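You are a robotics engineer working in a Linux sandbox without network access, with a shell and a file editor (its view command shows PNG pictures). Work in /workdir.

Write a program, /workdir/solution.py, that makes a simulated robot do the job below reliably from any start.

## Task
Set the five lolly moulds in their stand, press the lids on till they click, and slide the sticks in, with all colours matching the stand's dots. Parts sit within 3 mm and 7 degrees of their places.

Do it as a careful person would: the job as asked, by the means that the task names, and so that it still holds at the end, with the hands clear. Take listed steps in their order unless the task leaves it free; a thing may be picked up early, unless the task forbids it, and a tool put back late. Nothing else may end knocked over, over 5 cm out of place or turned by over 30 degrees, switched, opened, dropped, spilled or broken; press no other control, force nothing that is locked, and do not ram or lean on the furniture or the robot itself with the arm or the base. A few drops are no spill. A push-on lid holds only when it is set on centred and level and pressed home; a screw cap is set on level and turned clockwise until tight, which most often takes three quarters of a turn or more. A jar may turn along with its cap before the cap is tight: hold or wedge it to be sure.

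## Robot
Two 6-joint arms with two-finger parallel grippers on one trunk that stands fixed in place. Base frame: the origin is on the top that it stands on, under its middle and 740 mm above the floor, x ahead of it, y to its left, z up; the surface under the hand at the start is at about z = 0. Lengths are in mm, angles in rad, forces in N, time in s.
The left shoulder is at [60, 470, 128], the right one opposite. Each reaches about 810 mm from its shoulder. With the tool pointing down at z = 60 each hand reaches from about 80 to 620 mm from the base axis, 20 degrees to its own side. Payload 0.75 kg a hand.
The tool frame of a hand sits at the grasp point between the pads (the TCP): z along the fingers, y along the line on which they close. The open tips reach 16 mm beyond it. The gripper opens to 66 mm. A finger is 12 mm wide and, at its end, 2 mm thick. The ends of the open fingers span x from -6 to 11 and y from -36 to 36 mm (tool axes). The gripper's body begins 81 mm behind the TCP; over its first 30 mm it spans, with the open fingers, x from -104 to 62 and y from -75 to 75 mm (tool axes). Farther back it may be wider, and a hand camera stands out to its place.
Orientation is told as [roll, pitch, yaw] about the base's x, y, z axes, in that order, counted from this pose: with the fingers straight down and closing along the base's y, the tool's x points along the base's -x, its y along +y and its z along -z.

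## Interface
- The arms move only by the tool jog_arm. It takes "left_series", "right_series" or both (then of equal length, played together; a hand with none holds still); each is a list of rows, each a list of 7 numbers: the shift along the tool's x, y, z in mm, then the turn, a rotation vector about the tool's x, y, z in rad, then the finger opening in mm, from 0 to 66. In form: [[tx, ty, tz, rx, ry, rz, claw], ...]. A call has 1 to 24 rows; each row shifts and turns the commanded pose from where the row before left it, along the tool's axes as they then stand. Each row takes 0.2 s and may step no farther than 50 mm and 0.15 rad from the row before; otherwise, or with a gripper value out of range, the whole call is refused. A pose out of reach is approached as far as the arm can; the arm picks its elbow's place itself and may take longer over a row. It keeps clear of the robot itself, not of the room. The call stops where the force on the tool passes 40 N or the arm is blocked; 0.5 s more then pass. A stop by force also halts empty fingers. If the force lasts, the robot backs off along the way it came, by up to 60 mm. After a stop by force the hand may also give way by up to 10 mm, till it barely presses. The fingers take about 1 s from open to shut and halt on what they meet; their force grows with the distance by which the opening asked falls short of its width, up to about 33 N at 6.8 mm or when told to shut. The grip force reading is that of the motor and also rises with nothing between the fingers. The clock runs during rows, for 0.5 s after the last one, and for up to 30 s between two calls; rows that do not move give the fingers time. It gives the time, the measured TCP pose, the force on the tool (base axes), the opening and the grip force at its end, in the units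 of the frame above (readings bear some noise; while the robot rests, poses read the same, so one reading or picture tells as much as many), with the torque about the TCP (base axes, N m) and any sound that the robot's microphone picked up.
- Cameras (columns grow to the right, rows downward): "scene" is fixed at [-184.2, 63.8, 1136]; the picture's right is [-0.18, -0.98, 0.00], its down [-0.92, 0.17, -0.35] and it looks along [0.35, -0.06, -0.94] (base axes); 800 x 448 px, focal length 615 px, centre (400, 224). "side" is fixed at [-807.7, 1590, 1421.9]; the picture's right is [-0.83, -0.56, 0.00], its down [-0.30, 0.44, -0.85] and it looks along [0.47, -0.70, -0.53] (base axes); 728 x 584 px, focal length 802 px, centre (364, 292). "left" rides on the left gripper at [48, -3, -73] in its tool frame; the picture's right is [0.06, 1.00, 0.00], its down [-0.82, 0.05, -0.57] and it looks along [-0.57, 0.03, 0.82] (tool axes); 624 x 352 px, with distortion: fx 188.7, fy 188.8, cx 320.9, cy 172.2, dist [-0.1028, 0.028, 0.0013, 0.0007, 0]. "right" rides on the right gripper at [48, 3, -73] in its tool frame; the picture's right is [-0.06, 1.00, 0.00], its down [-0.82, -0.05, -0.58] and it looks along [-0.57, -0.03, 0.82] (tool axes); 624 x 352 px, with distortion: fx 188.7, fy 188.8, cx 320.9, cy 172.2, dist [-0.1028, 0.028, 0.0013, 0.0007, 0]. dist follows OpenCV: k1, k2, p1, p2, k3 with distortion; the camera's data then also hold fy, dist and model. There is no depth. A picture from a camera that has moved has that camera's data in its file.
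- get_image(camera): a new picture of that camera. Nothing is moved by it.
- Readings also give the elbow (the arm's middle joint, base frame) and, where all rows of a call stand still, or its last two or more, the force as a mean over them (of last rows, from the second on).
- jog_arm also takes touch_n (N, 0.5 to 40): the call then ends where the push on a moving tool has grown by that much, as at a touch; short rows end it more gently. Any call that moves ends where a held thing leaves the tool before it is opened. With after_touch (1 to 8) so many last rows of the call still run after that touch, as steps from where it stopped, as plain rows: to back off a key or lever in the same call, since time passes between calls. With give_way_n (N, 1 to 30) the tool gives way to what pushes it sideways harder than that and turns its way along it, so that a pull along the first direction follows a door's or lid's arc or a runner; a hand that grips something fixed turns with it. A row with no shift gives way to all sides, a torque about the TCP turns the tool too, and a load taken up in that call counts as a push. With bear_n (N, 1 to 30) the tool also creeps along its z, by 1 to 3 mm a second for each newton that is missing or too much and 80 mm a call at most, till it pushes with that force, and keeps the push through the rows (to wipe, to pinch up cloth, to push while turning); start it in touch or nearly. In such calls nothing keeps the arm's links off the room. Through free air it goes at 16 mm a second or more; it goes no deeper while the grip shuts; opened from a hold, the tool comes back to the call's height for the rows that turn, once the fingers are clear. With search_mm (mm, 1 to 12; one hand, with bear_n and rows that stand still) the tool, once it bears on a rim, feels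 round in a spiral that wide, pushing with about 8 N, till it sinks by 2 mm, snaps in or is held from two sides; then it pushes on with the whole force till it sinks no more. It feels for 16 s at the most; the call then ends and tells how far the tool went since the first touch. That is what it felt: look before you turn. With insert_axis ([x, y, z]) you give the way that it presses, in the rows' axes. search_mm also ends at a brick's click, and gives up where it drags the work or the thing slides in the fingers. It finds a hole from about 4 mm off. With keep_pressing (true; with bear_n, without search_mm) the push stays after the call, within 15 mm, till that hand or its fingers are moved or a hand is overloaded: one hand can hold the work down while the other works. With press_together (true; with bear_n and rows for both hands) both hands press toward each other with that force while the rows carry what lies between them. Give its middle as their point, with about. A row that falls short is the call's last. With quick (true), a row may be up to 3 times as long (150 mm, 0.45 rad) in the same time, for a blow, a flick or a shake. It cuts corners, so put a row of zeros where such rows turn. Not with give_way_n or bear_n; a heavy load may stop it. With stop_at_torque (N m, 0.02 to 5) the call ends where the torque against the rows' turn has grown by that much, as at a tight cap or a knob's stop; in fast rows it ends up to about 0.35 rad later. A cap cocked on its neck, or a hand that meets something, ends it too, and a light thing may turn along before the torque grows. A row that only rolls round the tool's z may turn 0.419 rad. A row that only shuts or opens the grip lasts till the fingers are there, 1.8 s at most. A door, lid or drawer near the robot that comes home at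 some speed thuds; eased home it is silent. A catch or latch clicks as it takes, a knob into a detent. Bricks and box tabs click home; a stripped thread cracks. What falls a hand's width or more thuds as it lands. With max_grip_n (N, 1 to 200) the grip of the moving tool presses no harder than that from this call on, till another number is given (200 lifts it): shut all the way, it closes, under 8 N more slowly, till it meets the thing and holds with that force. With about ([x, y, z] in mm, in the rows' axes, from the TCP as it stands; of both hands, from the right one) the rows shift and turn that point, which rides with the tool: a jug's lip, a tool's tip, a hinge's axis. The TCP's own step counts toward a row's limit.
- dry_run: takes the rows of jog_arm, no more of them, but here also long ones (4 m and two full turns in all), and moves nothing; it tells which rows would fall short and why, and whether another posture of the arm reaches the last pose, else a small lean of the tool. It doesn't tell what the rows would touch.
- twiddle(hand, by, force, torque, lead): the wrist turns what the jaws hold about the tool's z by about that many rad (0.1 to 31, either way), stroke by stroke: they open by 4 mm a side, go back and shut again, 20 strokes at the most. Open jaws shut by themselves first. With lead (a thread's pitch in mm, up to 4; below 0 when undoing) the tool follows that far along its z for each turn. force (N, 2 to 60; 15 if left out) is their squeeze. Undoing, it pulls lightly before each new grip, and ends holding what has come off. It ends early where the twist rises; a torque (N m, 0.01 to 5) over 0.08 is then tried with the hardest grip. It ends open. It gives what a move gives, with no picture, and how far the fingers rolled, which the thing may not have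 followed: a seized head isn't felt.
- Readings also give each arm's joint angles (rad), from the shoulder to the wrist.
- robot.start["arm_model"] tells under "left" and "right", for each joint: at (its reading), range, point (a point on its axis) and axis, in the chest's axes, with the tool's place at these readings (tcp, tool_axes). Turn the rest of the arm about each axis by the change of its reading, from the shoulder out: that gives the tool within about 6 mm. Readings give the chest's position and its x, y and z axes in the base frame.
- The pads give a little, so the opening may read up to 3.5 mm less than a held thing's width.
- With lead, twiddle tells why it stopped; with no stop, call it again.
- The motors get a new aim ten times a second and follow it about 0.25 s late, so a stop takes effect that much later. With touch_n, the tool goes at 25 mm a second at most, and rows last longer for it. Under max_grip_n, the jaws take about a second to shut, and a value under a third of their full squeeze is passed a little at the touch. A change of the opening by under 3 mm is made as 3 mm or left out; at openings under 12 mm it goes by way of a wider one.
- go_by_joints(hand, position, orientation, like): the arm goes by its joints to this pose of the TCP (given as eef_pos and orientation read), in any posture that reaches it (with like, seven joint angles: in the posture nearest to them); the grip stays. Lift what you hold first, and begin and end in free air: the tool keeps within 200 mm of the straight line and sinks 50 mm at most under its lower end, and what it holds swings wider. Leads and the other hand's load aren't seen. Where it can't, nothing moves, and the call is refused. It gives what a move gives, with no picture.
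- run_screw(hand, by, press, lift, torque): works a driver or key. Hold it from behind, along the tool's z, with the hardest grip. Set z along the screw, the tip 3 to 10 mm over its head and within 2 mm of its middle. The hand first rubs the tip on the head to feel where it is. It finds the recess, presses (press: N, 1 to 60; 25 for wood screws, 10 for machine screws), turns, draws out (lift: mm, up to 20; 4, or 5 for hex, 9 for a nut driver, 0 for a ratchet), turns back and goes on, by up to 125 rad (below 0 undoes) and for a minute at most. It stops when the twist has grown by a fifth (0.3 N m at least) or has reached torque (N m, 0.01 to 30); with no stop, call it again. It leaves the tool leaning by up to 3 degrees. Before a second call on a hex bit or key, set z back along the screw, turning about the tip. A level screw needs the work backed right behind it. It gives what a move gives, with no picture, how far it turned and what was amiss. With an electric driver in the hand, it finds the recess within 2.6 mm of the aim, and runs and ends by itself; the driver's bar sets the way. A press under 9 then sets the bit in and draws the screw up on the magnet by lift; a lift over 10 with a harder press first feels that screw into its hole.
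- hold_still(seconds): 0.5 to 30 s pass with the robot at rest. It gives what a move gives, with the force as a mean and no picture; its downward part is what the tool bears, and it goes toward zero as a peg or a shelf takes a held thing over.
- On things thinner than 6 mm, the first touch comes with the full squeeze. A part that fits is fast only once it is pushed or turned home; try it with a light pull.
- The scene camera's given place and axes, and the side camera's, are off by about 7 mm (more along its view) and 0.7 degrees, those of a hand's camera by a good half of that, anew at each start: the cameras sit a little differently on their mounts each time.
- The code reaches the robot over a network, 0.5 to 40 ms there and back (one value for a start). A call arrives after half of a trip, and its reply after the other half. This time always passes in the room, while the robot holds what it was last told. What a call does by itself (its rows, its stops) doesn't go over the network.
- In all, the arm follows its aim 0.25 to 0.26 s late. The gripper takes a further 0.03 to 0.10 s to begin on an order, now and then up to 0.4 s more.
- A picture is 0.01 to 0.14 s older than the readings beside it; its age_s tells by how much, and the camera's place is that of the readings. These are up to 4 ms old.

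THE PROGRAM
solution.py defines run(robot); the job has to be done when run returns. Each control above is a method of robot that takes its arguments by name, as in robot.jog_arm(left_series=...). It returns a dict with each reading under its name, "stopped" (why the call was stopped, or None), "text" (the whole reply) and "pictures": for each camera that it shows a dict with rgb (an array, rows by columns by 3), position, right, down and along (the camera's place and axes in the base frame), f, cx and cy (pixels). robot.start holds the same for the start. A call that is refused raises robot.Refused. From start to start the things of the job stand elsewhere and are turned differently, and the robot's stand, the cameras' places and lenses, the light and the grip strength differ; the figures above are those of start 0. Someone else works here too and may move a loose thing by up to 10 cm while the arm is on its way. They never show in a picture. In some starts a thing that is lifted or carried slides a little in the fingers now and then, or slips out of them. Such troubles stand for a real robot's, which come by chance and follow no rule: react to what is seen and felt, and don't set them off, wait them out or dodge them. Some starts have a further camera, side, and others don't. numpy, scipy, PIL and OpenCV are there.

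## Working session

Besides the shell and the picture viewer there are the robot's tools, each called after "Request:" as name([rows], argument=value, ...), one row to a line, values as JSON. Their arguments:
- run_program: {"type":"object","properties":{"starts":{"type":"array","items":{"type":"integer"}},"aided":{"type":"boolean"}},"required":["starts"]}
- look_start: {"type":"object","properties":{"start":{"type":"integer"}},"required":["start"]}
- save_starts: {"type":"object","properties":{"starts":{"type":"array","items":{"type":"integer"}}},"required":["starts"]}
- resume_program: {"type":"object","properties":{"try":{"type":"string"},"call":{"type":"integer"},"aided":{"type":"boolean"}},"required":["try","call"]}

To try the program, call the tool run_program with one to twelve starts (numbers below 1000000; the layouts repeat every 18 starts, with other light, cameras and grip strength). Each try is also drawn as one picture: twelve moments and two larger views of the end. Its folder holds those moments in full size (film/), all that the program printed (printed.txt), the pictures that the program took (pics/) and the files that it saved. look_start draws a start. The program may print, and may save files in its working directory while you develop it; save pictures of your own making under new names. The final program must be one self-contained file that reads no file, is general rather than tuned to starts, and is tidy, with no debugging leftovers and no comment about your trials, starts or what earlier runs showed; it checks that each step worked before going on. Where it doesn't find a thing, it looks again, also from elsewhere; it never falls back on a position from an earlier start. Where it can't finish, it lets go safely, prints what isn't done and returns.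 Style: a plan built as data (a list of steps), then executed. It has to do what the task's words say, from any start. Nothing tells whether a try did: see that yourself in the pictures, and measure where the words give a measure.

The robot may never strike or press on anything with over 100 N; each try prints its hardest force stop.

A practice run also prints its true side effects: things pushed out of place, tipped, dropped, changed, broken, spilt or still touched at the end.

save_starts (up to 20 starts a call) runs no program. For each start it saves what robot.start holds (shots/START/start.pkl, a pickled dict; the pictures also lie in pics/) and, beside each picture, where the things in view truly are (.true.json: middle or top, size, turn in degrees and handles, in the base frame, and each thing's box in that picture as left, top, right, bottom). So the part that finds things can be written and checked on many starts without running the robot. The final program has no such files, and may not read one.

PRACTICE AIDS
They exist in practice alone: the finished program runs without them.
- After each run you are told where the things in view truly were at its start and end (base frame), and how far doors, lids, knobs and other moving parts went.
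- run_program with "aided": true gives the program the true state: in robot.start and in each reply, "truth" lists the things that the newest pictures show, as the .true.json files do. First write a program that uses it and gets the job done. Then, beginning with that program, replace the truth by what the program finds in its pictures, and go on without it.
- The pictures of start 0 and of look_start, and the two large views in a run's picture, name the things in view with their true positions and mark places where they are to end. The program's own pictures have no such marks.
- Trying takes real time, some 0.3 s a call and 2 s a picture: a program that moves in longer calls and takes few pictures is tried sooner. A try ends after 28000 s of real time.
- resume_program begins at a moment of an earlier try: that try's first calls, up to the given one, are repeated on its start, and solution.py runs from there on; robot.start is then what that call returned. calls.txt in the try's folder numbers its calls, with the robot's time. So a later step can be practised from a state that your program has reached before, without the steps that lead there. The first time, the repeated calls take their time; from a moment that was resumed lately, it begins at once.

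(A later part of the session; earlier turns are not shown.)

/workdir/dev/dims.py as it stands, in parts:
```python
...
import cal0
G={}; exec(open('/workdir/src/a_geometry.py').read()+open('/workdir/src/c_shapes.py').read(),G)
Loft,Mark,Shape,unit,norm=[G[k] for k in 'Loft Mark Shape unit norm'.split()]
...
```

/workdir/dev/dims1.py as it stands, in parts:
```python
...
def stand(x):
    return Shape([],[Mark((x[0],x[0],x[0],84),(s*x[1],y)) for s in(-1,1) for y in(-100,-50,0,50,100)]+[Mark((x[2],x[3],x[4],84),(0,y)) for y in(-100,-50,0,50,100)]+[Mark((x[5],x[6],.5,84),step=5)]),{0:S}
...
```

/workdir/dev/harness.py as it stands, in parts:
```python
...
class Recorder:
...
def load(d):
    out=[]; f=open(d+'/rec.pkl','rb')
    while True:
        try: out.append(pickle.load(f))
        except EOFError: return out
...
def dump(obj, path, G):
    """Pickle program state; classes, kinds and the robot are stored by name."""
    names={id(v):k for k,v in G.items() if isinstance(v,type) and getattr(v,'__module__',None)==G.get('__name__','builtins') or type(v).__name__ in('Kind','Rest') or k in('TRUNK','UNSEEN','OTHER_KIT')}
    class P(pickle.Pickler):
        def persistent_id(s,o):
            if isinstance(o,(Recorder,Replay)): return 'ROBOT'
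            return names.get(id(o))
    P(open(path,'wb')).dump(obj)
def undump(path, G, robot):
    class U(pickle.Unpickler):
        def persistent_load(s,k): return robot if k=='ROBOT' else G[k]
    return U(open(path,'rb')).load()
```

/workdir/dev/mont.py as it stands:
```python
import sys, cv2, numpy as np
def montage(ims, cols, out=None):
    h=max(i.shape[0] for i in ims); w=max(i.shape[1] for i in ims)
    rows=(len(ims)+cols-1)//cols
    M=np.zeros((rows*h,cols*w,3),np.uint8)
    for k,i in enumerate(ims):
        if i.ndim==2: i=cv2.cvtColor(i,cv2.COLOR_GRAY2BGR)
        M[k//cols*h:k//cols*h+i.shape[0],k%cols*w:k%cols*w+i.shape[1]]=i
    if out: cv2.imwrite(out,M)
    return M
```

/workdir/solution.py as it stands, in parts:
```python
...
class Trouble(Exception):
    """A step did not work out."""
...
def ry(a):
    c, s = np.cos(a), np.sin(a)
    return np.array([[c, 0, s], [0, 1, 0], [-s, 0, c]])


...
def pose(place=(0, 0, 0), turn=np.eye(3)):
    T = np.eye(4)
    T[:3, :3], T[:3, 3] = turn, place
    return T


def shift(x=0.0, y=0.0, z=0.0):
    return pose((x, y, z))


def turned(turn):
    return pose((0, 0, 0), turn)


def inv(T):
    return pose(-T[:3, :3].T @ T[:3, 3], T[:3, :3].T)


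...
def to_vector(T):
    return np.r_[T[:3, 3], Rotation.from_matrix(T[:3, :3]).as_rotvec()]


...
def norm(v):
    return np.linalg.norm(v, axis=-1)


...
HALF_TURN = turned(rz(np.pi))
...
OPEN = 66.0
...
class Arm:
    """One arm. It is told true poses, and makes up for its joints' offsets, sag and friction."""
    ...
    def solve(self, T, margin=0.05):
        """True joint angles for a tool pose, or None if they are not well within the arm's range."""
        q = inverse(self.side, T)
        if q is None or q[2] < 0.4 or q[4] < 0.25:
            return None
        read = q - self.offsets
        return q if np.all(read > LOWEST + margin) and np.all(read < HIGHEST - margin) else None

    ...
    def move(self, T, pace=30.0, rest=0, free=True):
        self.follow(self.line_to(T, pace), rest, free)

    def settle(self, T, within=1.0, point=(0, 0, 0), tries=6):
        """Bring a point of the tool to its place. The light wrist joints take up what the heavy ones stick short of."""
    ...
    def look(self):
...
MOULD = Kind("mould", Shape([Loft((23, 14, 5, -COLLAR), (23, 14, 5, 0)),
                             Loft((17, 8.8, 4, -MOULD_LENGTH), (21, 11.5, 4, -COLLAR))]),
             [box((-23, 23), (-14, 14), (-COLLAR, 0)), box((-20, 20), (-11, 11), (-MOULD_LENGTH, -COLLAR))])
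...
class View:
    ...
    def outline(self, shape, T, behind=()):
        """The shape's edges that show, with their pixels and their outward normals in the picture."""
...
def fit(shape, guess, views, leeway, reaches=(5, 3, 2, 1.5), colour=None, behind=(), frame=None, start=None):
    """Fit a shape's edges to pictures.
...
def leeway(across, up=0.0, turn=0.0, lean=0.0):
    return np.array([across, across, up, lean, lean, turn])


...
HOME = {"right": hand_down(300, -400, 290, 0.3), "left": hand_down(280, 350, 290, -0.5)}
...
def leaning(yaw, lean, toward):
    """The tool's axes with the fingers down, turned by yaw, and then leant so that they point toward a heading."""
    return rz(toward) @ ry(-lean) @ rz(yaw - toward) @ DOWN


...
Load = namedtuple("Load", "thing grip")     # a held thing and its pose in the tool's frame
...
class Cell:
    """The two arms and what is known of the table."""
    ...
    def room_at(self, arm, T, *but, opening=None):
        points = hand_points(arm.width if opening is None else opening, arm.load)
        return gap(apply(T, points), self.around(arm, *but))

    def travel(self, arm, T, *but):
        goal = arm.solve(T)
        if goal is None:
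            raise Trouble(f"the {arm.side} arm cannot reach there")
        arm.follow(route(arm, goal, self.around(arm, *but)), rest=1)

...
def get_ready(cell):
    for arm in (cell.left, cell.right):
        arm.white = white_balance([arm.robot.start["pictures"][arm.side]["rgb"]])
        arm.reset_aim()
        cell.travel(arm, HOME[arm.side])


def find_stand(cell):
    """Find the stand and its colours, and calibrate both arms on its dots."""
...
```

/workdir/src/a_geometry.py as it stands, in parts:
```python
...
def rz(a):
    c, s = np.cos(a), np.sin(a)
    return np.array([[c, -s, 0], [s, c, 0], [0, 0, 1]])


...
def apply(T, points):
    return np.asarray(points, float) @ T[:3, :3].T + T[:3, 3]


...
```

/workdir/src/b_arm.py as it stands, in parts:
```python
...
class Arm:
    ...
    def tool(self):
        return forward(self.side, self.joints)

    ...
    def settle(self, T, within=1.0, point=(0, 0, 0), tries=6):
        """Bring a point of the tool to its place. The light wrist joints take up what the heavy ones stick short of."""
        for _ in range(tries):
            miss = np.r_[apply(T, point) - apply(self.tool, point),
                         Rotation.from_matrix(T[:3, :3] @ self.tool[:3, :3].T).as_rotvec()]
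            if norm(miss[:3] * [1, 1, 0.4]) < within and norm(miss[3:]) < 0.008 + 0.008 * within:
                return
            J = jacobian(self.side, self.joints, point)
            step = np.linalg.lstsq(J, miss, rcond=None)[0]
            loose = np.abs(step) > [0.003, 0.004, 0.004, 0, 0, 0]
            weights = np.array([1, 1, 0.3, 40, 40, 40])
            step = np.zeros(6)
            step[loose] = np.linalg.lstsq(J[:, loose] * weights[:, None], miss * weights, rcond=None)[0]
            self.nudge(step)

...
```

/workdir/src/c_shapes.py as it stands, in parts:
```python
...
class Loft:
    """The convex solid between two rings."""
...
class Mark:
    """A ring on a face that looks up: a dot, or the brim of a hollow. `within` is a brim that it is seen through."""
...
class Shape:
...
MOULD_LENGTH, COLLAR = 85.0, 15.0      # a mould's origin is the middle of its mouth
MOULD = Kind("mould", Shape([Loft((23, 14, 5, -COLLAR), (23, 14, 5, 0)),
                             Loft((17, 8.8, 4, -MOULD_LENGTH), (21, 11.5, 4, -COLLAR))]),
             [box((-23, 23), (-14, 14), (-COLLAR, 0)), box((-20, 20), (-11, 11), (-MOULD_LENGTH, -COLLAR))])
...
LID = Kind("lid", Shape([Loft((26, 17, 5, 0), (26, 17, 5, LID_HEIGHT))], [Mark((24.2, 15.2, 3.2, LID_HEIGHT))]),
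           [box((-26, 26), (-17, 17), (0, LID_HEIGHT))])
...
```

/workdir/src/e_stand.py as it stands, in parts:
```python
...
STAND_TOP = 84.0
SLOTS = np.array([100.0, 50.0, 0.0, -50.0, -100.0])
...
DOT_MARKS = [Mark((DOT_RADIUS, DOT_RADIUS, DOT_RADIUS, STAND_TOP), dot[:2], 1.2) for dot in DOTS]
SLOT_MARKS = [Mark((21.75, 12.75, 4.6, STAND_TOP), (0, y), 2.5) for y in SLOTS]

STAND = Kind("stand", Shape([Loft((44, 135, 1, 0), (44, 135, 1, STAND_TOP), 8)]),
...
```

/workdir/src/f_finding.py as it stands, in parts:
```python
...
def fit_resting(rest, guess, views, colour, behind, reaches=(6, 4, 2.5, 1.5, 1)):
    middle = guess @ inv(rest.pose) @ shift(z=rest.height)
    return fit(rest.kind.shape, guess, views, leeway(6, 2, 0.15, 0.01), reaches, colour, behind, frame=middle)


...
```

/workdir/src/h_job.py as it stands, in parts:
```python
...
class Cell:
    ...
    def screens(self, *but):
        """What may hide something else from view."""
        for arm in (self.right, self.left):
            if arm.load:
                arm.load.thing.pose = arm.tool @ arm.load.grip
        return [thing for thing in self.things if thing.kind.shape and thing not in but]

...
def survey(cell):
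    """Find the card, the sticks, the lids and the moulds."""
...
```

```bash
cd /workdir && cat > src/i_handling.py <<'EOF'


# ---------------------------------------------------------------- picking up and handing over

Grip = namedtuple("Grip", "pose opening cost")      # the thing's pose in the tool's frame; how wide to open for it
HOVER = 75.0
PAD = 3.5                                           # the pads' middle along the tool's x
SQUEEZE = 15.0
ON_SIDE = np.array([[0, 0, 1], [1, 0, 0], [0, 1, 0]])
FROM_ABOVE = np.diag([1.0, -1.0, -1.0])
MEETING = pose((260, 50, 165), leaning(*np.radians([120, 45, 30])))
MOULD_HANGING = pose((PAD, 0, 1), FROM_ABOVE)
MOULD_GRIPS = [Grip(shift(PAD, 0, 8) @ turned(ry(tilt)) @ pose((50, 0, 0), ON_SIDE), opening, 20 * abs(tilt) + (OPEN - opening) / 5)
               for tilt in np.arange(-0.3, 0.31, 0.1) for opening in (OPEN, 54)]


def choose_grip(cell, arm, thing, grips):
    """The grip that is in reach and leaves the most room; None if there is none."""
    best = (-np.inf, None)
    for grip in sorted(grips, key=lambda grip: grip.cost):
        poses = [thing.pose @ inv(grip.pose) @ shift(z=-back) for back in (0, HOVER / 2, HOVER)]
        if 12 - grip.cost > best[0] and all(arm.solve(T, margin=0.1) is not None for T in poses):
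            room = min(cell.room_at(arm, T, thing, opening=grip.opening) for T in poses)
            if room > 1.5:
                best = max(best, (min(room, 12) - grip.cost, grip), key=lambda pair: pair[0])
    return best[1]


def locate(cell, thing, rest, views):
    """Refine a resting thing's pose. Tells whether it was there."""
    result = fit_resting(rest, thing.pose, views, thing.colour, cell.screens(thing))
    if result.match > 0.5 and result.count > 30:
        thing.pose = result.pose
    return result.pose is thing.pose


def check_hold(cell, arm):
    """Measure how the held thing sits in the fingers."""
    thing, view = arm.load.thing, arm.look()
    result = fit(thing.kind.shape, view.tool @ arm.load.grip, [view], [4, 1, 4, 0.03, 0.12, 0.03], (6, 4, 2.5, 1.5, 1),
                 thing.colour, frame=view.tool @ shift(PAD, 0, 8))
    if result.match < 0.4:
        raise Trouble(f"the {thing} is not seen in the fingers")
    arm.load = Load(thing, inv(view.tool) @ result.pose)
    return view


def pick(cell, arm, thing, rest, grips):
    grip = choose_grip(cell, arm, thing, grips)
    if grip is None:
        raise Trouble(f"there is no way to grip the {thing}")
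    arm.opening = grip.opening
    cell.travel(arm, thing.pose @ inv(grip.pose) @ shift(z=-HOVER))
    views = [arm.look()]
    if not locate(cell, thing, rest, views):
        raise Trouble(f"the {thing} is not where it was")
    arm.move(thing.pose @ inv(grip.pose) @ shift(z=-36), rest=1)
    views.append(arm.look())
    if not locate(cell, thing, rest, views):
        raise Trouble(f"the {thing} is not where it was")
    T = thing.pose @ inv(grip.pose)
    arm.move(T @ shift(z=-2), pace=15)
    arm.settle(T, 1.5)
    arm.load = Load(thing, inv(arm.tool) @ thing.pose)
    arm.grip(0, max_grip_n=SQUEEZE)
    arm.move(T @ shift(z=-HOVER), pace=20, rest=1)
    check_hold(cell, arm)


def hand_over(cell, hanging):
    """Pass what the left hand holds to the right hand, which takes it by its top."""
    giver, taker = cell.left, cell.right
    thing = giver.load.thing
    cell.travel(giver, MEETING @ hanging @ HALF_TURN @ inv(giver.load.grip))
    check_hold(cell, giver)
    thing.pose = giver.tool @ giver.load.grip @ HALF_TURN
    taker.opening = 50
    cell.travel(taker, thing.pose @ inv(hanging) @ shift(z=-70))
    views = []
    for back in (30, 2):
        views.append(taker.look())
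        result = fit(thing.kind.shape, thing.pose, views, leeway(4, 4, 0.03, 0.03), (7, 4, 2.5, 1.5, 1), thing.colour)
        thing.pose = result.pose
        taker.move(thing.pose @ inv(hanging) @ shift(z=-back), pace=15, rest=1)
    taker.settle(thing.pose @ inv(hanging), 1.5)
    taker.load = Load(thing, inv(taker.tool) @ thing.pose)
    taker.grip(0, max_grip_n=SQUEEZE)
    giver.grip(OPEN)
    giver.load = None
    giver.move(giver.tool @ shift(z=-70), pace=20)
    cell.travel(giver, HOME["left"])
    check_hold(cell, taker)
EOF
cat > dev/common_tail.py <<'EOF'
import os, time, traceback
LOG=dict(n=0,ims=[])
def draw(view,items,size=300,pad=10,behind=(),label=''):
    U=[view.outline(s,T,behind) for s,T in items]; u=np.concatenate([x[1] for x in U])
    if len(u)==0: u=np.array([[0,0],[624,352.]])
    c=(u.min(0)+u.max(0))/2; w=(u.max(0)-u.min(0)).max()+2*pad; k=size/w; A=np.array([[k,0,size/2-k*c[0]],[0,k,size/2-k*c[1]]])
    im=cv2.warpAffine(view.raw[:,:,::-1].copy(),A,(size,size),flags=cv2.INTER_CUBIC)
    for e,u,n,w in U:
        for a,o in zip(u@A[:,:2].T+A[:,2],e.outer): cv2.circle(im,tuple(np.round(a*8).astype(int).tolist()),7,(0,255,0) if o else (255,255,0),-1,cv2.LINE_AA,3)
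    cv2.putText(im,str(label),(3,size-6),0,.45,(0,0,0),3); cv2.putText(im,str(label),(3,size-6),0,.45,(0,255,255),1)
    return im
def note(*a):
    LOG.setdefault('f',open('log.txt','w')) if 'f' not in LOG else 0
    print(LOG['base']+LOG['robot'].n,*a,file=LOG['f'],flush=True)
def fmt(v): return '['+' '.join('%.1f'%x for x in v[:3])+' | '+' '.join('%.1f'%np.degrees(x) for x in v[3:])+']'
def instrument(robot,base):
    LOG['robot']=robot; LOG['base']=base; G=globals(); fit0=G['fit']
    if getattr(fit0,'wrapped',0): return
    def fit1(shape,guess,views,lee,reaches=(4,2.5,1.5,1),colour=None,behind=(),frame=None,**k):
        r=fit0(shape,guess,views,lee,reaches,colour,behind,frame,**k); f=sys._getframe(1); who=f.f_code.co_name
        if who in('fit_resting','<genexpr>','<listcomp>'): who=f.f_back.f_code.co_name
        if who not in('find','<genexpr>','find_card'):
            F=guess if frame is None else frame; n=LOG['base']+LOG['robot'].n; LOG['n']+=1
            note('fit',who,colour,'m %.2f n %d'%(r.match,r.count),fmt(to_vector(inv(F)@r.pose@inv(guess)@F)),'at',r.pose[:3,3].round(1))
            os.makedirs('fits',exist_ok=True); cv2.imwrite('fits/%04d_%03d_%s.jpg'%(n,LOG['n'],who),draw(views[-1],[(shape,r.pose)],behind=behind,label='%d %s %.2f'%(n,who,r.match)))
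        return r
    fit1.wrapped=1; G['fit']=fit1
    grip0=Arm.grip
    def grip1(s,o,**k):
        r=grip0(s,o,**k); note('grip',s.side,o,k,'->',s.width,s.grip_force,s.reply['stopped']); return r
    Arm.grip=grip1
    note0=Arm.note
    def note1(s,reply):
        note0(s,reply)
        if reply.get('stopped'): note('STOP',s.side,reply['stopped'])
        for l in reply['text'].splitlines():
            if 'sound' in l or 'heard' in l: note('SOUND',l[:200])
    Arm.note=note1
    settle0=Arm.settle
    def settle1(s,T,*a,**k):
        n=LOG['robot'].n; r=settle0(s,T,*a,**k); note('settle',s.side,LOG['robot'].n-n,fmt(to_vector(inv(T)@s.tool))); return r
    Arm.settle=settle1
def ckpt(cell,tag=''):
    n=LOG['base']+LOG['robot'].n; os.makedirs('ck',exist_ok=True)
    for a in (cell.right,cell.left): a.reply=dict(a.reply,pictures={})
    dump(cell,'ck/%d.pkl'%n,globals()); note('== ckpt',tag)
def begin(robot,resume=None):
    if not isinstance(robot,Replay): robot=Recorder(robot)
    instrument(robot,int(os.path.basename(resume)[:-4]) if resume else 0)
    return undump('/workdir/runs/'+resume,globals(),robot) if resume else Cell(robot)
EOF
cat > dev/build.py <<'EOF'
"""python3 dev/build.py [tail.py [RESUME]]: concatenate src into solution.py, with a development tail if given."""
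import glob,sys
s=''.join(open(f).read() for f in sorted(glob.glob('/workdir/src/*.py')))
if len(sys.argv)>1:
    s+='\n\nimport sys; sys.path.insert(0,"/workdir/dev")\nfrom harness import *\nnp.set_printoptions(precision=3,suppress=True,linewidth=200)\n'
    s+='RESUME=%r\n'%(sys.argv[2] if len(sys.argv)>2 else None)+open('/workdir/dev/common_tail.py').read()+open(sys.argv[1]).read()
open('/workdir/solution.py','w').write(s)
EOF
cat > dev/tail_a.py <<'EOF'
def run(robot):
    cell=begin(robot,RESUME)
    if not RESUME:
        get_ready(cell); find_stand(cell); survey(cell); ckpt(cell,'survey')
        for t in cell.things: note(t,t.pose[:3,3])
    m=min((t for t in cell.things if t.kind is MOULD),key=lambda t:norm(t.pose[:3,3]-cell.stand.pose[:3,3]))
    pick(cell,cell.left,m,MOULD_LYING,MOULD_GRIPS); ckpt(cell,'picked')
    hand_over(cell,MOULD_HANGING); ckpt(cell,'handed')
EOF
python3 dev/build.py dev/tail_a.py && python3 -c "
exec(open('solution.py').read())"
```

```text
(no output)
```

Request:
run_program(starts=[1])

```text
start 1: the program ran to its end; ended at 130 s after 86 calls; force stops 0; side effects: lolly mould1 is still touched; picture: runs/008_start1/film.png
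truly, at the start (base frame, mm): lolly mould middle [113.0, -11.0, 12.0], turned 102.0 degrees; lolly stick middle [442.0, -525.0, 58.0], turned -92.0 degrees; lolly mould middle [301.0, -6.0, 12.0], turned 97.0 degrees; lolly stick middle [445.0, -423.0, 58.0], turned -92.0 degrees; lolly mould middle [416.0, 24.0, 12.0], turned 110.0 degrees; lolly stick middle [441.0, -559.0, 58.0], turned -92.0 degrees; lolly mould middle [242.0, 122.0, 12.0], turned 54.0 degrees; lolly stick middle [443.0, -491.0, 58.0], turned -92.0 degrees; lolly mould middle [356.0, 138.0, 12.0], turned 116.0 degrees; lolly stick middle [444.0, -457.0, 58.0], turned -92.0 degrees; mould lid middle [184.0, -184.0, 9.0], turned -67.0 degrees; mould lid middle [411.0, -301.0, 9.0], turned 139.0 degrees; mould lid middle [428.0, -150.0, 9.0], turned -109.0 degrees; mould lid middle [363.0, -496.0, 9.0], turned 137.0 degrees; mould lid middle [262.0, -496.0, 9.0], turned 142.0 degrees; ice block middle [420.0, 560.0, 44.0], turned -90.0 degrees
truly, at the end (base frame, mm): lolly mould middle [113.0, -11.0, 12.0], turned 102.0 degrees; lolly stick middle [442.0, -525.0, 58.0], turned -92.0 degrees; lolly mould middle [296.0, 65.0, 133.0], turned -149.0 degrees; lolly stick middle [445.0, -423.0, 58.0], turned -92.0 degrees; lolly mould middle [416.0, 24.0, 12.0], turned 110.0 degrees; lolly stick middle [441.0, -559.0, 58.0], turned -92.0 degrees; lolly mould middle [242.0, 122.0, 12.0], turned 54.0 degrees; lolly stick middle [443.0, -491.0, 58.0], turned -92.0 degrees; lolly mould middle [356.0, 138.0, 12.0], turned 116.0 degrees; lolly stick middle [444.0, -457.0, 58.0], turned -92.0 degrees; mould lid middle [184.0, -184.0, 9.0], turned -67.0 degrees; mould lid middle [411.0, -301.0, 9.0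], turned 139.0 degrees; mould lid middle [428.0, -150.0, 9.0], turned -109.0 degrees; mould lid middle [363.0, -496.0, 9.0], turned 137.0 degrees; mould lid middle [262.0, -496.0, 9.0], turned 142.0 degrees; bottle cap middle [268.0, 264.0, 8.0], turned -90.0 degrees
```

```bash
cd /workdir && cat runs/008_start1/log.txt; cat > dev/fits.py <<'EOF'
import sys,glob,cv2,os
sys.path.insert(0,'/workdir/dev')
from mont import montage
d=glob.glob('/workdir/runs/'+sys.argv[1]+'*')[0]; a,b=(int(sys.argv[2]),int(sys.argv[3])) if len(sys.argv)>3 else (0,99999)
F=[f for f in sorted(glob.glob(d+'/fits/*.jpg')) if a<=int(os.path.basename(f)[:4])<=b and (len(sys.argv)<5 or sys.argv[4] in f)][:20]
montage([cv2.imread(f) for f in F],min(5,len(F)) if len(F)>8 else min(4,len(F)),'/workdir/v/a.png')
EOF
python3 dev/fits.py 008_start1; ls runs/008_start1/pics | tail -14; tail -25 runs/008_start1/calls.txt
```

```text
64 == ckpt survey
64 trunk [0. 0. 0.]
64 other work [0. 0. 0.]
64 stand [ 299.706 -214.958    0.   ]
64 card [ 553.072 -204.419  132.491]
64 stick holder [ 438.757 -490.916    0.   ]
64 red stick [ 437.83  -524.904  109.   ]
64 orange stick [ 440.612 -422.942  109.   ]
64 yellow stick [ 436.902 -558.891  109.   ]
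64 green stick [ 438.757 -490.916  109.   ]
64 blue stick [ 439.685 -456.929  109.   ]
64 red lid [ 178.409 -184.594    0.273]
64 orange lid [ 405.554 -300.947   -0.736]
64 yellow lid [ 421.94  -149.738   -1.295]
64 green lid [ 358.327 -495.986   -0.853]
64 blue lid [ 257.113 -495.931   -1.037]
64 mould [97.311 30.108 14.634]
64 mould [330.738 176.022  14.035]
64 mould [394.13   64.833  14.66 ]
64 mould [259.614 156.143  14.872]
64 mould [288.238  36.007  14.745]
66 fit locate None m 1.00 n 174 [0.7 1.0 -0.3 | 0.2 -0.0 0.2] at [288.6  37.1  14.6]
68 fit locate None m 0.80 n 329 [0.0 -0.8 0.4 | 0.1 -0.0 -0.1] at [288.8  36.4  15. ]
70 settle left 1 [0.8 -0.9 1.7 | 0.0 0.6 -0.1]
71 grip left 0 {'max_grip_n': 15.0} -> 38.0 11.8 None
73 fit check_hold None m 0.92 n 131 [0.3 -1.1 -0.2 | -0.1 0.5 -0.1] at [288.9  28.2  92.8]
73 == ckpt picked
75 fit check_hold None m 0.93 n 131 [-0.1 -0.2 0.1 | -0.2 -0.2 0.1] at [262.5  47.1 162.1]
77 fit hand_over None m 0.84 n 108 [-0.6 -0.5 0.3 | -0.7 -0.2 0.2] at [261.7  47.3 162. ]
79 fit hand_over None m 0.85 n 232 [0.0 0.1 -0.2 | -0.6 0.2 -0.0] at [261.9  47.4 161.8]
81 settle right 1 [-0.1 -2.6 -1.7 | 0.4 0.2 0.2]
82 grip right 0 {'max_grip_n': 15.0} -> 27.3 13.3 None
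83 grip left 66.0 {} -> 66.1 0.1 None
86 fit check_hold None m 0.75 n 112 [-0.2 -2.7 1.0 | -0.4 -1.4 0.0] at [264.5  49.9 162.5]
86 == ckpt handed
081_left.json
081_left.png
083_left.json
083_left.png
089_left.json
089_left.png
091_left.json
091_left.png
094_right.json
094_right.png
096_right.json
096_right.png
104_right.json
104_right.png
62 88.9 s jog_arm
63 88.9 s get_image
64 92.5 s jog_arm
65 102.5 s jog_arm
66 102.6 s get_image
67 103.8 s jog_arm
68 103.8 s get_image
69 104.8 s jog_arm
70 105.5 s jog_arm
71 107.7 s jog_arm
72 109.2 s jog_arm
73 109.2 s get_image
74 114.0 s jog_arm
75 114.1 s get_image
76 118.7 s jog_arm
77 118.7 s get_image
78 120.1 s jog_arm
79 120.1 s get_image
80 121.3 s jog_arm
81 122.0 s jog_arm
82 124.0 s jog_arm
83 125.1 s jog_arm
84 126.4 s jog_arm
85 130.4 s jog_arm
86 130.4 s get_image
```

View /workdir/v/a.png

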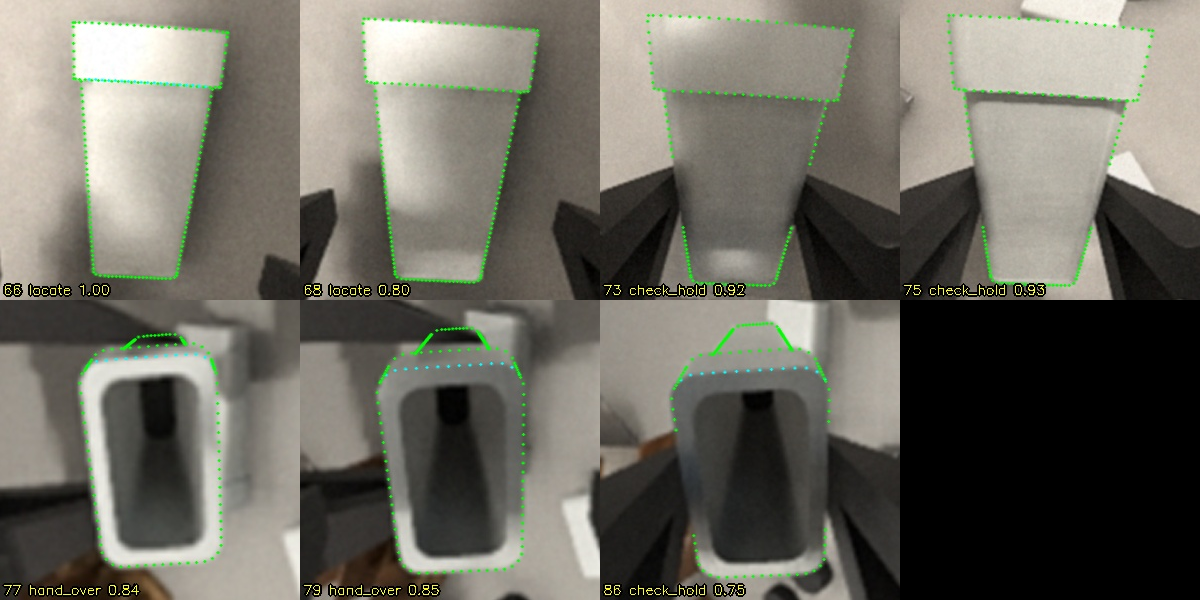

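```bash
cd /workdir && python3 - <<'EOF'
s=open('/workdir/src/b_arm.py').read()
s=s.replace("if norm(miss[:3] * [1, 1, 0.4]) < within and","if norm(miss[:3] @ T[:3, :3] * [1, 1, 0.5]) < within and")
open('/workdir/src/b_arm.py','w').write(s)
s=open('/workdir/src/c_shapes.py').read()
s=s.replace("Loft((17, 8.8, 4, -MOULD_LENGTH), (21, 11.5, 4, -COLLAR))]),","Loft((17, 8.8, 4, -MOULD_LENGTH), (21, 11.5, 4, -COLLAR))], [Mark((19.3, 10.2, 3, 0))]),")
open('/workdir/src/c_shapes.py','w').write(s)
s=open('/workdir/src/e_stand.py').read()
s=s.replace("SLOT_MARKS = [Mark((21.75, 12.75, 4.6, STAND_TOP), (0, y), 2.5) for y in SLOTS]","SLOT_MARKS = [Mark((21.75, 12.75, 4.6, STAND_TOP), (0, y), 2.5) for y in SLOTS]\nSTAND_FACE = Shape([], DOT_MARKS + SLOT_MARKS)")
open('/workdir/src/e_stand.py','w').write(s)
EOF
cat > src/j_fitting.py <<'EOF'


# ---------------------------------------------------------------- fitting the parts

def seat(cell, slot, height):
    return cell.stand.pose @ shift(0, SLOTS[slot], height)


def locate_stand(cell, view):
    result = fit(STAND_FACE, cell.stand.pose, [view], leeway(3, 2, 0.02), (5, 3, 1.5, 1), behind=cell.screens(cell.stand),
                 frame=cell.stand.pose @ shift(z=STAND_TOP))
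    if result.match < 0.5:
        raise Trouble("the stand is not where it was")
    cell.stand.pose = result.pose


def set_mould(cell, slot):
    arm = cell.right
    thing = arm.load.thing
    tool_at = lambda height: seat(cell, slot, STAND_TOP + COLLAR + height) @ inv(arm.load.grip)
    cell.travel(arm, tool_at(MOULD_LENGTH + 5))
    locate_stand(cell, check_hold(cell, arm))
    arm.move(tool_at(MOULD_LENGTH - COLLAR + 5), pace=10)
    arm.settle(tool_at(MOULD_LENGTH - COLLAR + 5), 1.0, apply(arm.load.grip, (0, 0, -MOULD_LENGTH)))
    locate_stand(cell, check_hold(cell, arm))
    for height in (50, 25, 8, 0, -3):
        arm.move(tool_at(height), pace=10, rest=1, free=False)
        note(height, fmt(to_vector(inv(tool_at(height)) @ arm.tool)), arm.reply["right_wrist_force"])
    locate_stand(cell, check_hold(cell, arm))
    arm.grip(36)
    thing.pose, arm.load = seat(cell, slot, STAND_TOP + COLLAR), None
    arm.move(arm.tool @ shift(z=-40), pace=15)
    view = arm.look()
    locate_stand(cell, view)
    result = fit(MOULD.shape, seat(cell, slot, STAND_TOP + COLLAR), [view], leeway(2, 3, 0.05, 0.03), behind=cell.screens(thing))
    cell.placed["mould", slot] = thing
EOF
cat > dev/tail_a.py <<'EOF'
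def run(robot):
    cell=begin(robot,RESUME)
    set_mould(cell,2); ckpt(cell,'set')
    for slot in (0,1):
        m=min((t for t in cell.things if t.kind is MOULD and t not in cell.placed.values()),key=lambda t:norm(t.pose[:3,3]-cell.stand.pose[:3,3]))
        cell.travel(cell.right,HOME['right'])
        pick(cell,cell.left,m,MOULD_LYING,MOULD_GRIPS)
        hand_over(cell,MOULD_HANGING)
        set_mould(cell,slot); ckpt(cell,'set')
EOF
python3 dev/build.py dev/tail_a.py 008_start1/ck/86.pkl
```

```text
(no output)
```

Request:
resume_program(try="008_start1", call=86)

```text
start 1: the program ran to its end; ended at 253 s after 88 calls; force stops 0; side effects: none; picture: runs/009_start1/film.png
truly, at the start (base frame, mm): lolly mould middle [113.0, -11.0, 12.0], turned 102.0 degrees; lolly stick middle [442.0, -525.0, 58.0], turned -92.0 degrees; lolly mould middle [301.0, -6.0, 12.0], turned 97.0 degrees; lolly stick middle [445.0, -423.0, 58.0], turned -92.0 degrees; lolly mould middle [416.0, 24.0, 12.0], turned 110.0 degrees; lolly stick middle [441.0, -559.0, 58.0], turned -92.0 degrees; lolly mould middle [242.0, 122.0, 12.0], turned 54.0 degrees; lolly stick middle [443.0, -491.0, 58.0], turned -92.0 degrees; lolly mould middle [356.0, 138.0, 12.0], turned 116.0 degrees; lolly stick middle [444.0, -457.0, 58.0], turned -92.0 degrees; mould lid middle [184.0, -184.0, 9.0], turned -67.0 degrees; mould lid middle [411.0, -301.0, 9.0], turned 139.0 degrees; mould lid middle [428.0, -150.0, 9.0], turned -109.0 degrees; mould lid middle [363.0, -496.0, 9.0], turned 137.0 degrees; mould lid middle [262.0, -496.0, 9.0], turned 142.0 degrees; ice block middle [420.0, 560.0, 44.0], turned -90.0 degrees
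truly, at the end (base frame, mm): lolly mould middle [305.0, -165.0, 57.0], turned -90.0 degrees; lolly stick middle [442.0, -525.0, 58.0], turned -92.0 degrees; lolly mould middle [306.0, -214.0, 57.0], turned -90.0 degrees; lolly stick middle [445.0, -423.0, 58.0], turned -92.0 degrees; lolly mould middle [305.0, -115.0, 57.0], turned -90.0 degrees; lolly stick middle [441.0, -559.0, 58.0], turned -92.0 degrees; lolly mould middle [242.0, 122.0, 12.0], turned 54.0 degrees; lolly stick middle [443.0, -491.0, 58.0], turned -92.0 degrees; lolly mould middle [356.0, 138.0, 12.0], turned 116.0 degrees; lolly stick middle [444.0, -457.0, 58.0], turned -92.0 degrees; mould lid middle [184.0, -184.0, 9.0], turned -67.0 degrees; mould lid middle [411.0, -301.0, 9.0], turned 139.0 degrees; mould lid middle [428.0, -150.0, 9.0], turned -109.0 degrees; mould lid middle [363.0, -496.0, 9.0], turned 137.0 degrees; mould lid middle [262.0, -496.0, 9.0], turned 142.0 degrees; lolly stand middle [305.0, -215.0, 42.0], turned -90.0 degrees
```

```bash
cd /workdir && cat runs/009_start1/log.txt | cut -c1-150; python3 dev/fits.py 009_start1 86 125
```

```text
88 fit check_hold None m 0.79 n 165 [0.1 -0.1 0.1 | 0.1 0.5 -0.3] at [ 297.8 -214.9  188.8]
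88 fit locate_stand None m 0.96 n 502 [-0.1 0.3 -0.7 | -0.0 0.0 0.0] at [ 299.6 -214.7   -0.7]
89 settle right 0 [-0.5 0.5 0.9 | 0.2 -0.1 0.2]
90 fit check_hold None m 0.76 n 164 [0.1 -0.0 -0.2 | 0.1 0.2 -0.1] at [ 298.9 -215.7  172.6]
90 fit locate_stand None m 0.96 n 487 [0.0 -0.2 0.1 | -0.0 0.0 0.0] at [ 299.6 -214.9   -0.6]
91 50 [0.5 0.8 0.9 | -0.3 0.1 0.2] [-1.0, -1.2, 0.8]
92 25 [-0.2 -0.6 -0.2 | -0.2 0.2 -0.3] [1.4, 0.1, 2.9]
93 8 [0.6 -0.4 0.6 | -0.1 0.2 -0.4] [-0.4, 1.5, 2.2]
94 0 [0.8 -0.6 0.1 | -0.1 0.2 0.0] [0.3, 0.4, 3.9]
95 -3 [0.8 -0.6 -2.6 | -0.1 0.2 0.0] [-1.0, 0.9, 9.3]
96 fit check_hold None m 0.77 n 161 [0.2 -0.1 -0.4 | 2.2 -0.8 0.2] at [ 300.6 -214.2   98.5]
96 fit locate_stand None m 0.77 n 308 [0.3 0.2 -0.3 | -0.0 0.0 0.0] at [ 299.9 -214.6   -0.9]
97 grip right 36 {} -> 36.2 0.0 None
99 fit locate_stand None m 0.97 n 407 [-0.3 -0.0 0.4 | -0.0 0.0 -0.0] at [ 299.7 -214.7   -0.5]
99 fit set_mould None m 0.81 n 133 [0.8 0.4 0.4 | 0.0 0.2 0.1] at [ 300.5 -214.2   98.9]
99 == ckpt set
103 fit locate None m 0.94 n 238 [0.6 -0.7 -1.1 | 0.3 -0.0 0.1] at [394.9  64.4  13.8]
105 fit locate None m 0.79 n 486 [-0.1 0.7 0.9 | 0.1 0.1 0.0] at [394.5  65.   14.8]
107 settle left 1 [-0.3 -0.2 -0.1 | 0.1 -0.3 0.2]
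108 grip left 0 {'max_grip_n': 15.0} -> 38.0 12.8 None
110 fit check_hold None m 0.83 n 225 [-1.3 -0.5 -3.5 | -0.1 -0.3 0.4] at [392.8  66.   88.2]
112 fit check_hold None m 0.88 n 225 [0.1 -0.1 -0.1 | -0.1 0.2 -0.2] at [261.3  48.7 164.7]
114 fit hand_over None m 0.84 n 157 [0.8 0.9 -1.0 | 0.6 1.3 -0.2] at [262.9  48.7 164.7]
116 fit hand_over None m 0.81 n 340 [-0.0 -0.0 0.2 | 0.2 -0.2 -0.2] at [262.8  48.6 164.7]
118 settle right 1 [0.2 -0.4 -0.3 | -0.2 -0.2 -0.1]
119 grip right 0 {'max_grip_n': 15.0} -> 27.3 12.7 None
120 grip left 66.0 {} -> 66.1 0.1 None
123 fit check_hold None m 0.75 n 166 [0.2 -0.2 -0.1 | -1.1 0.2 0.9] at [264.3  50.1 164.4]
125 fit check_hold None m 0.81 n 166 [0.2 -0.3 -0.3 | 0.0 0.8 -0.7] at [ 301.5 -115.4  188.4]
125 fit locate_stand None m 0.98 n 447 [-0.2 -0.2 0.4 | 0.0 0.0 -0.0] at [ 299.5 -214.9   -0.1]
128 settle right 2 [0.2 0.5 0.6 | 0.0 -0.1 -0.2]
129 fit check_hold None m 0.81 n 167 [0.1 0.0 -0.1 | -0.1 0.1 0.1] at [ 299.  -115.4  173.6]
129 fit locate_stand None m 0.98 n 449 [-0.1 0.3 -0.0 | 0.0 0.0 -0.0] at [ 299.4 -214.7   -0.1]
130 50 [-0.7 0.2 -0.2 | 0.1 -0.1 0.2] [-0.3, 0.0, 2.7]
131 25 [-0.2 0.5 -0.3 | 0.0 -0.1 0.2] [-0.6, 1.2, 2.4]
132 8 [0.3 1.0 1.3 | 0.1 0.0 -0.2] [-1.5, -0.2, 0.7]
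133 0 [0.4 0.5 -0.3 | 0.1 0.0 -0.0] [1.5, 1.3, 4.5]
134 -3 [0.4 0.5 -3.2 | 0.1 0.1 0.1] [1.1, 1.9, 10.6]
135 fit check_hold None m 0.76 n 164 [0.1 -0.1 -0.2 | -0.4 -0.2 -0.1] at [ 299.6 -114.9   99. ]
135 fit locate_stand None m 0.75 n 128 [0.4 0.4 -0.2 | -0.0 -0.0 0.1] at [ 299.8 -214.3   -0.3]
136 grip right 36 {} -> 36.2 0.1 None
138 fit locate_stand None m 0.95 n 309 [-0.2 -0.5 0.1 | 0.0 0.0 -0.0] at [ 299.6 -214.8   -0.2]
138 fit set_mould None m 0.84 n 135 [0.5 -0.5 0.2 | -0.1 -0.0 0.0] at [ 299.8 -115.2   99. ]
138 == ckpt set
142 fit locate None m 0.93 n 188 [0.6 0.1 -0.1 | -0.3 0.0 0.2] at [97.8 30.2 14.3]
144 fit locate None m 0.91 n 379 [0.1 -0.0 0.1 | -0.5 -0.0 -0.1] at [98.  30.2 14.1]
146 settle left 1 [-0.2 -0.3 -0.1 | 0.4 -0.3 -0.2]
147 grip left 0 {'max_grip_n': 15.0} -> 38.0 12.6 None
149 fit check_hold None m 0.90 n 166 [-0.8 -0.6 -0.7 | 0.2 1.3 0.0] at [105.8  11.1  91.5]
151 fit check_hold None m 0.93 n 168 [-0.0 -0.1 -0.2 | -0.9 -0.1 -0.3] at [260.7  48.6 162. ]
153 fit hand_over None m 0.88 n 155 [0.8 0.5 -0.6 | 0.5 1.3 0.4] at [261.8  48.3 161.9]
155 fit hand_over None m 0.82 n 337 [-0.1 -0.0 -0.2 | -0.2 -0.0 0.1] at [261.9  48.4 161.7]
156 settle right 0 [0.1 -0.7 -1.9 | 0.3 -0.1 -0.4]
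157 grip right 0 {'max_grip_n': 15.0} -> 27.3 12.4 None
158 grip left 66.0 {} -> 66.1 0.2 None
161 fit check_hold None m 0.75 n 169 [0.8 -0.7 0.3 | -1.3 0.4 1.0] at [264.   50.1 162.4]
163 fit check_hold None m 0.81 n 166 [0.1 -0.3 -0.1 | -0.3 0.8 -1.0] at [ 298.8 -164.9  189.2]
163 fit locate_stand None m 0.98 n 399 [-0.3 -0.1 -0.4 | -0.0 0.0 -0.0] at [ 299.3 -214.9   -0.6]
164 settle right 0 [-0.4 -0.8 0.1 | -0.0 0.2 -0.1]
165 fit check_hold None m 0.82 n 166 [0.0 0.0 0.0 | 0.2 0.0 0.0] at [ 298.3 -164.4  173.2]
165 fit locate_stand None m 0.99 n 381 [0.1 0.1 0.1 | 0.0 0.0 -0.0] at [ 299.4 -214.8   -0.6]
166 50 [-0.5 0.2 0.5 | 0.6 -0.4 -0.1] [-0.4, 0.8, 1.4]
167 25 [0.7 0.7 0.4 | 0.4 0.0 0.1] [0.2, -0.6, 3.0]
168 8 [0.3 1.0 1.4 | -0.0 -0.3 0.2] [-0.4, -1.4, 1.3]
169 0 [0.8 -0.0 -0.3 | -0.0 -0.3 0.2] [0.9, 0.6, 2.3]
170 -3 [0.7 -0.1 -2.8 | 0.1 -0.2 0.2] [1.7, 0.2, 10.0]
171 fit check_hold None m 0.76 n 164 [0.2 0.0 -0.3 | -0.8 -0.7 0.1] at [ 300.2 -164.9   98.6]
171 fit locate_stand None m 0.66 n 178 [0.4 0.3 0.1 | 0.0 0.0 0.1] at [ 299.8 -214.6   -0.5]
172 grip right 36 {} -> 36.2 0.2 None
174 fit locate_stand None m 0.96 n 323 [-0.1 -0.3 0.2 | 0.0 0.0 -0.1] at [ 299.7 -214.9   -0.2]
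174 fit set_mould None m 0.85 n 133 [0.5 -0.3 -0.3 | 0.1 0.7 -0.3] at [ 300.1 -165.1   98.5]
174 == ckpt set
```

View /workdir/v/a.png

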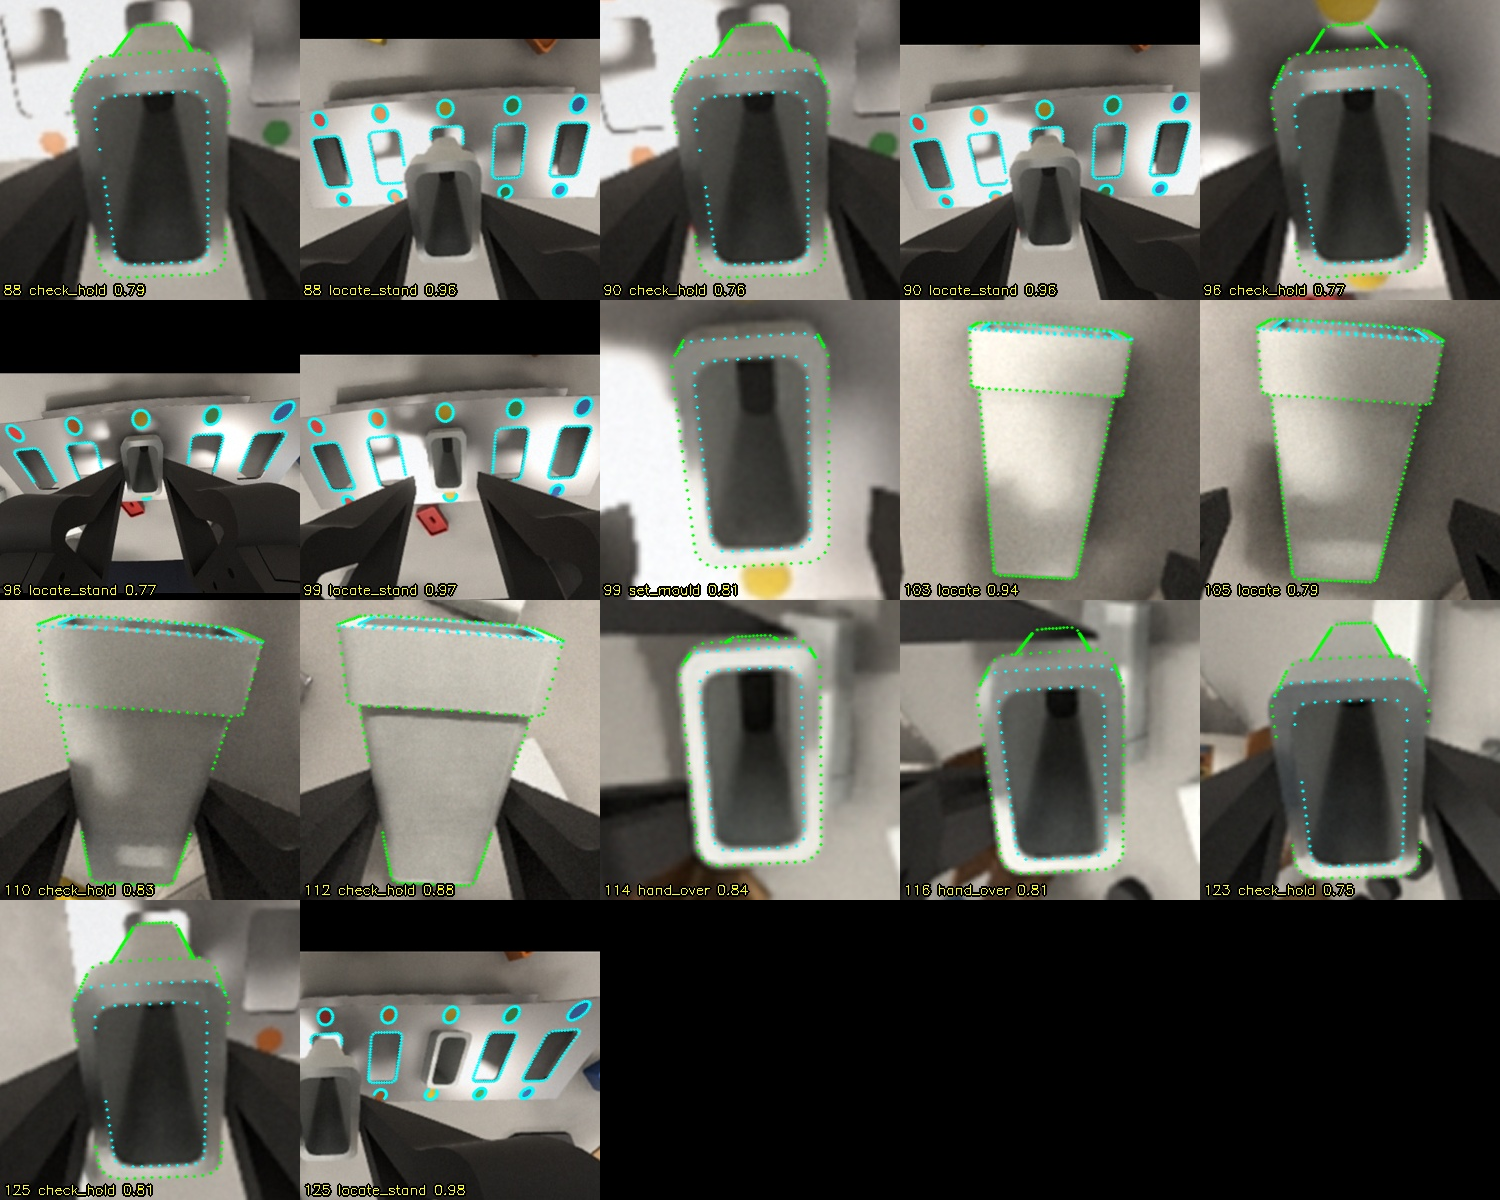

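```bash
cd /workdir && sed -i 's/Mark((19.3, 10.2, 3, 0))/Mark((19.7, 10.6, 3, 0))/' src/c_shapes.py && python3 - <<'EOF'
s=open('/workdir/src/i_handling.py').read()
s=s.replace("""

def choose_grip""","""
LID_GRIPS = [Grip(pose((PAD, 0, 19), FROM_ABOVE @ rz(quarter * np.pi / 2)), opening, cost) for quarter in range(4)
             for opening, cost in (((54, 0), (44, 3)), ((OPEN, 2), (61, 4)))[quarter % 2]]


def choose_grip""")
open('/workdir/src/i_handling.py','w').write(s)
EOF
cat > dev/tail_a.py <<'EOF'
def run(robot):
    cell=begin(robot,RESUME); arm=cell.right
    for slot in (0,1):
        lid=[t for t in cell.things if t.kind is LID and t.colour==cell.colours[slot]][0]
        pick(cell,arm,lid,LID_UPRIGHT,LID_GRIPS)
        g=arm.load.grip
        if g[0,0]<-0.5: arm.load=Load(lid,g@HALF_TURN)
        tool_at=lambda h: seat(cell,slot,STAND_TOP+COLLAR+h)@HALF_TURN@inv(arm.load.grip)
        cell.travel(arm,tool_at(25))
        locate_stand(cell,check_hold(cell,arm))
        arm.move(tool_at(4),pace=10); arm.settle(tool_at(4),0.7,arm.load.grip[:3,3])
        locate_stand(cell,check_hold(cell,arm)); arm.settle(tool_at(3),0.7,arm.load.grip[:3,3]); ckpt(cell,'above')
        for h in (0,-2,-4,-6,-8,-10,-12,-14,-17,-20,-24):
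            arm.move(tool_at(h),pace=10,rest=2,free=False)
            note(h,fmt(to_vector(inv(seat(cell,slot,STAND_TOP+COLLAR)@HALF_TURN)@arm.tool@arm.load.grip)),arm.reply['right_wrist_force'],arm.width)
            if h==-24: note(arm.reply['text'])
        locate_stand(cell,check_hold(cell,arm))
        arm.move(tool_at(-8),free=False)
        arm.grip(arm.width+8); lid.pose=arm.tool@arm.load.grip; arm.load=None
        arm.move(arm.tool@shift(z=-40),pace=15,rest=1)
        view=arm.look(); locate_stand(cell,view)
        r=fit(LID.shape,seat(cell,slot,STAND_TOP+COLLAR-6),[view],leeway(2,3,0.05,0.03),colour=lid.colour,behind=cell.screens(lid)); lid.pose=r.pose
        cell.placed['lid',slot]=lid; ckpt(cell,'lid on')
EOF
python3 dev/build.py dev/tail_a.py 009_start1/ck/174.pkl; tail -2 runs/009_start1/calls.txt
```

```text
173 253.3 s jog_arm
174 253.3 s get_image
```

Request:
resume_program(try="009_start1", call=174)

```text
start 1: the program ran to its end; ended at 331 s after 70 calls; force stops 0; side effects: none; picture: runs/010_start1/film.png
truly, at the start (base frame, mm): lolly mould middle [113.0, -11.0, 12.0], turned 102.0 degrees; lolly stick middle [442.0, -525.0, 58.0], turned -92.0 degrees; lolly mould middle [301.0, -6.0, 12.0], turned 97.0 degrees; lolly stick middle [445.0, -423.0, 58.0], turned -92.0 degrees; lolly mould middle [416.0, 24.0, 12.0], turned 110.0 degrees; lolly stick middle [441.0, -559.0, 58.0], turned -92.0 degrees; lolly mould middle [242.0, 122.0, 12.0], turned 54.0 degrees; lolly stick middle [443.0, -491.0, 58.0], turned -92.0 degrees; lolly mould middle [356.0, 138.0, 12.0], turned 116.0 degrees; lolly stick middle [444.0, -457.0, 58.0], turned -92.0 degrees; mould lid middle [184.0, -184.0, 9.0], turned -67.0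 degrees; mould lid middle [411.0, -301.0, 9.0], turned 139.0 degrees; mould lid middle [428.0, -150.0, 9.0], turned -109.0 degrees; mould lid middle [363.0, -496.0, 9.0], turned 137.0 degrees; mould lid middle [262.0, -496.0, 9.0], turned 142.0 degrees; ice block middle [420.0, 560.0, 44.0], turned -90.0 degrees
truly, at the end (base frame, mm): lolly mould middle [306.0, -165.0, 57.0], turned -90.0 degrees; lolly stick middle [442.0, -525.0, 58.0], turned -92.0 degrees; lolly mould middle [306.0, -214.0, 57.0], turned -90.0 degrees; lolly stick middle [445.0, -423.0, 58.0], turned -92.0 degrees; lolly mould middle [306.0, -114.0, 57.0], turned -90.0 degrees; lolly stick middle [441.0, -559.0, 58.0], turned -92.0 degrees; lolly mould middle [242.0, 122.0, 12.0], turned 54.0 degrees; lolly stick middle [443.0, -491.0, 58.0], turned -92.0 degrees; lolly mould middle [356.0, 138.0, 12.0], turned 116.0 degrees; lolly stick middle [444.0, -457.0, 58.0], turned -92.0 degrees; mould lid middle [306.0, -114.0, 103.0], turned 90.0 degrees; mould lid middle [306.0, -165.0, 103.0], turned 90.0 degrees; mould lid middle [428.0, -150.0, 9.0], turned -109.0 degrees; mould lid middle [363.0, -496.0, 9.0], turned 137.0 degrees; mould lid middle [262.0, -496.0, 9.0], turned 142.0 degrees; lolly stand middle [305.0, -215.0, 42.0], turned -90.0 degrees
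```

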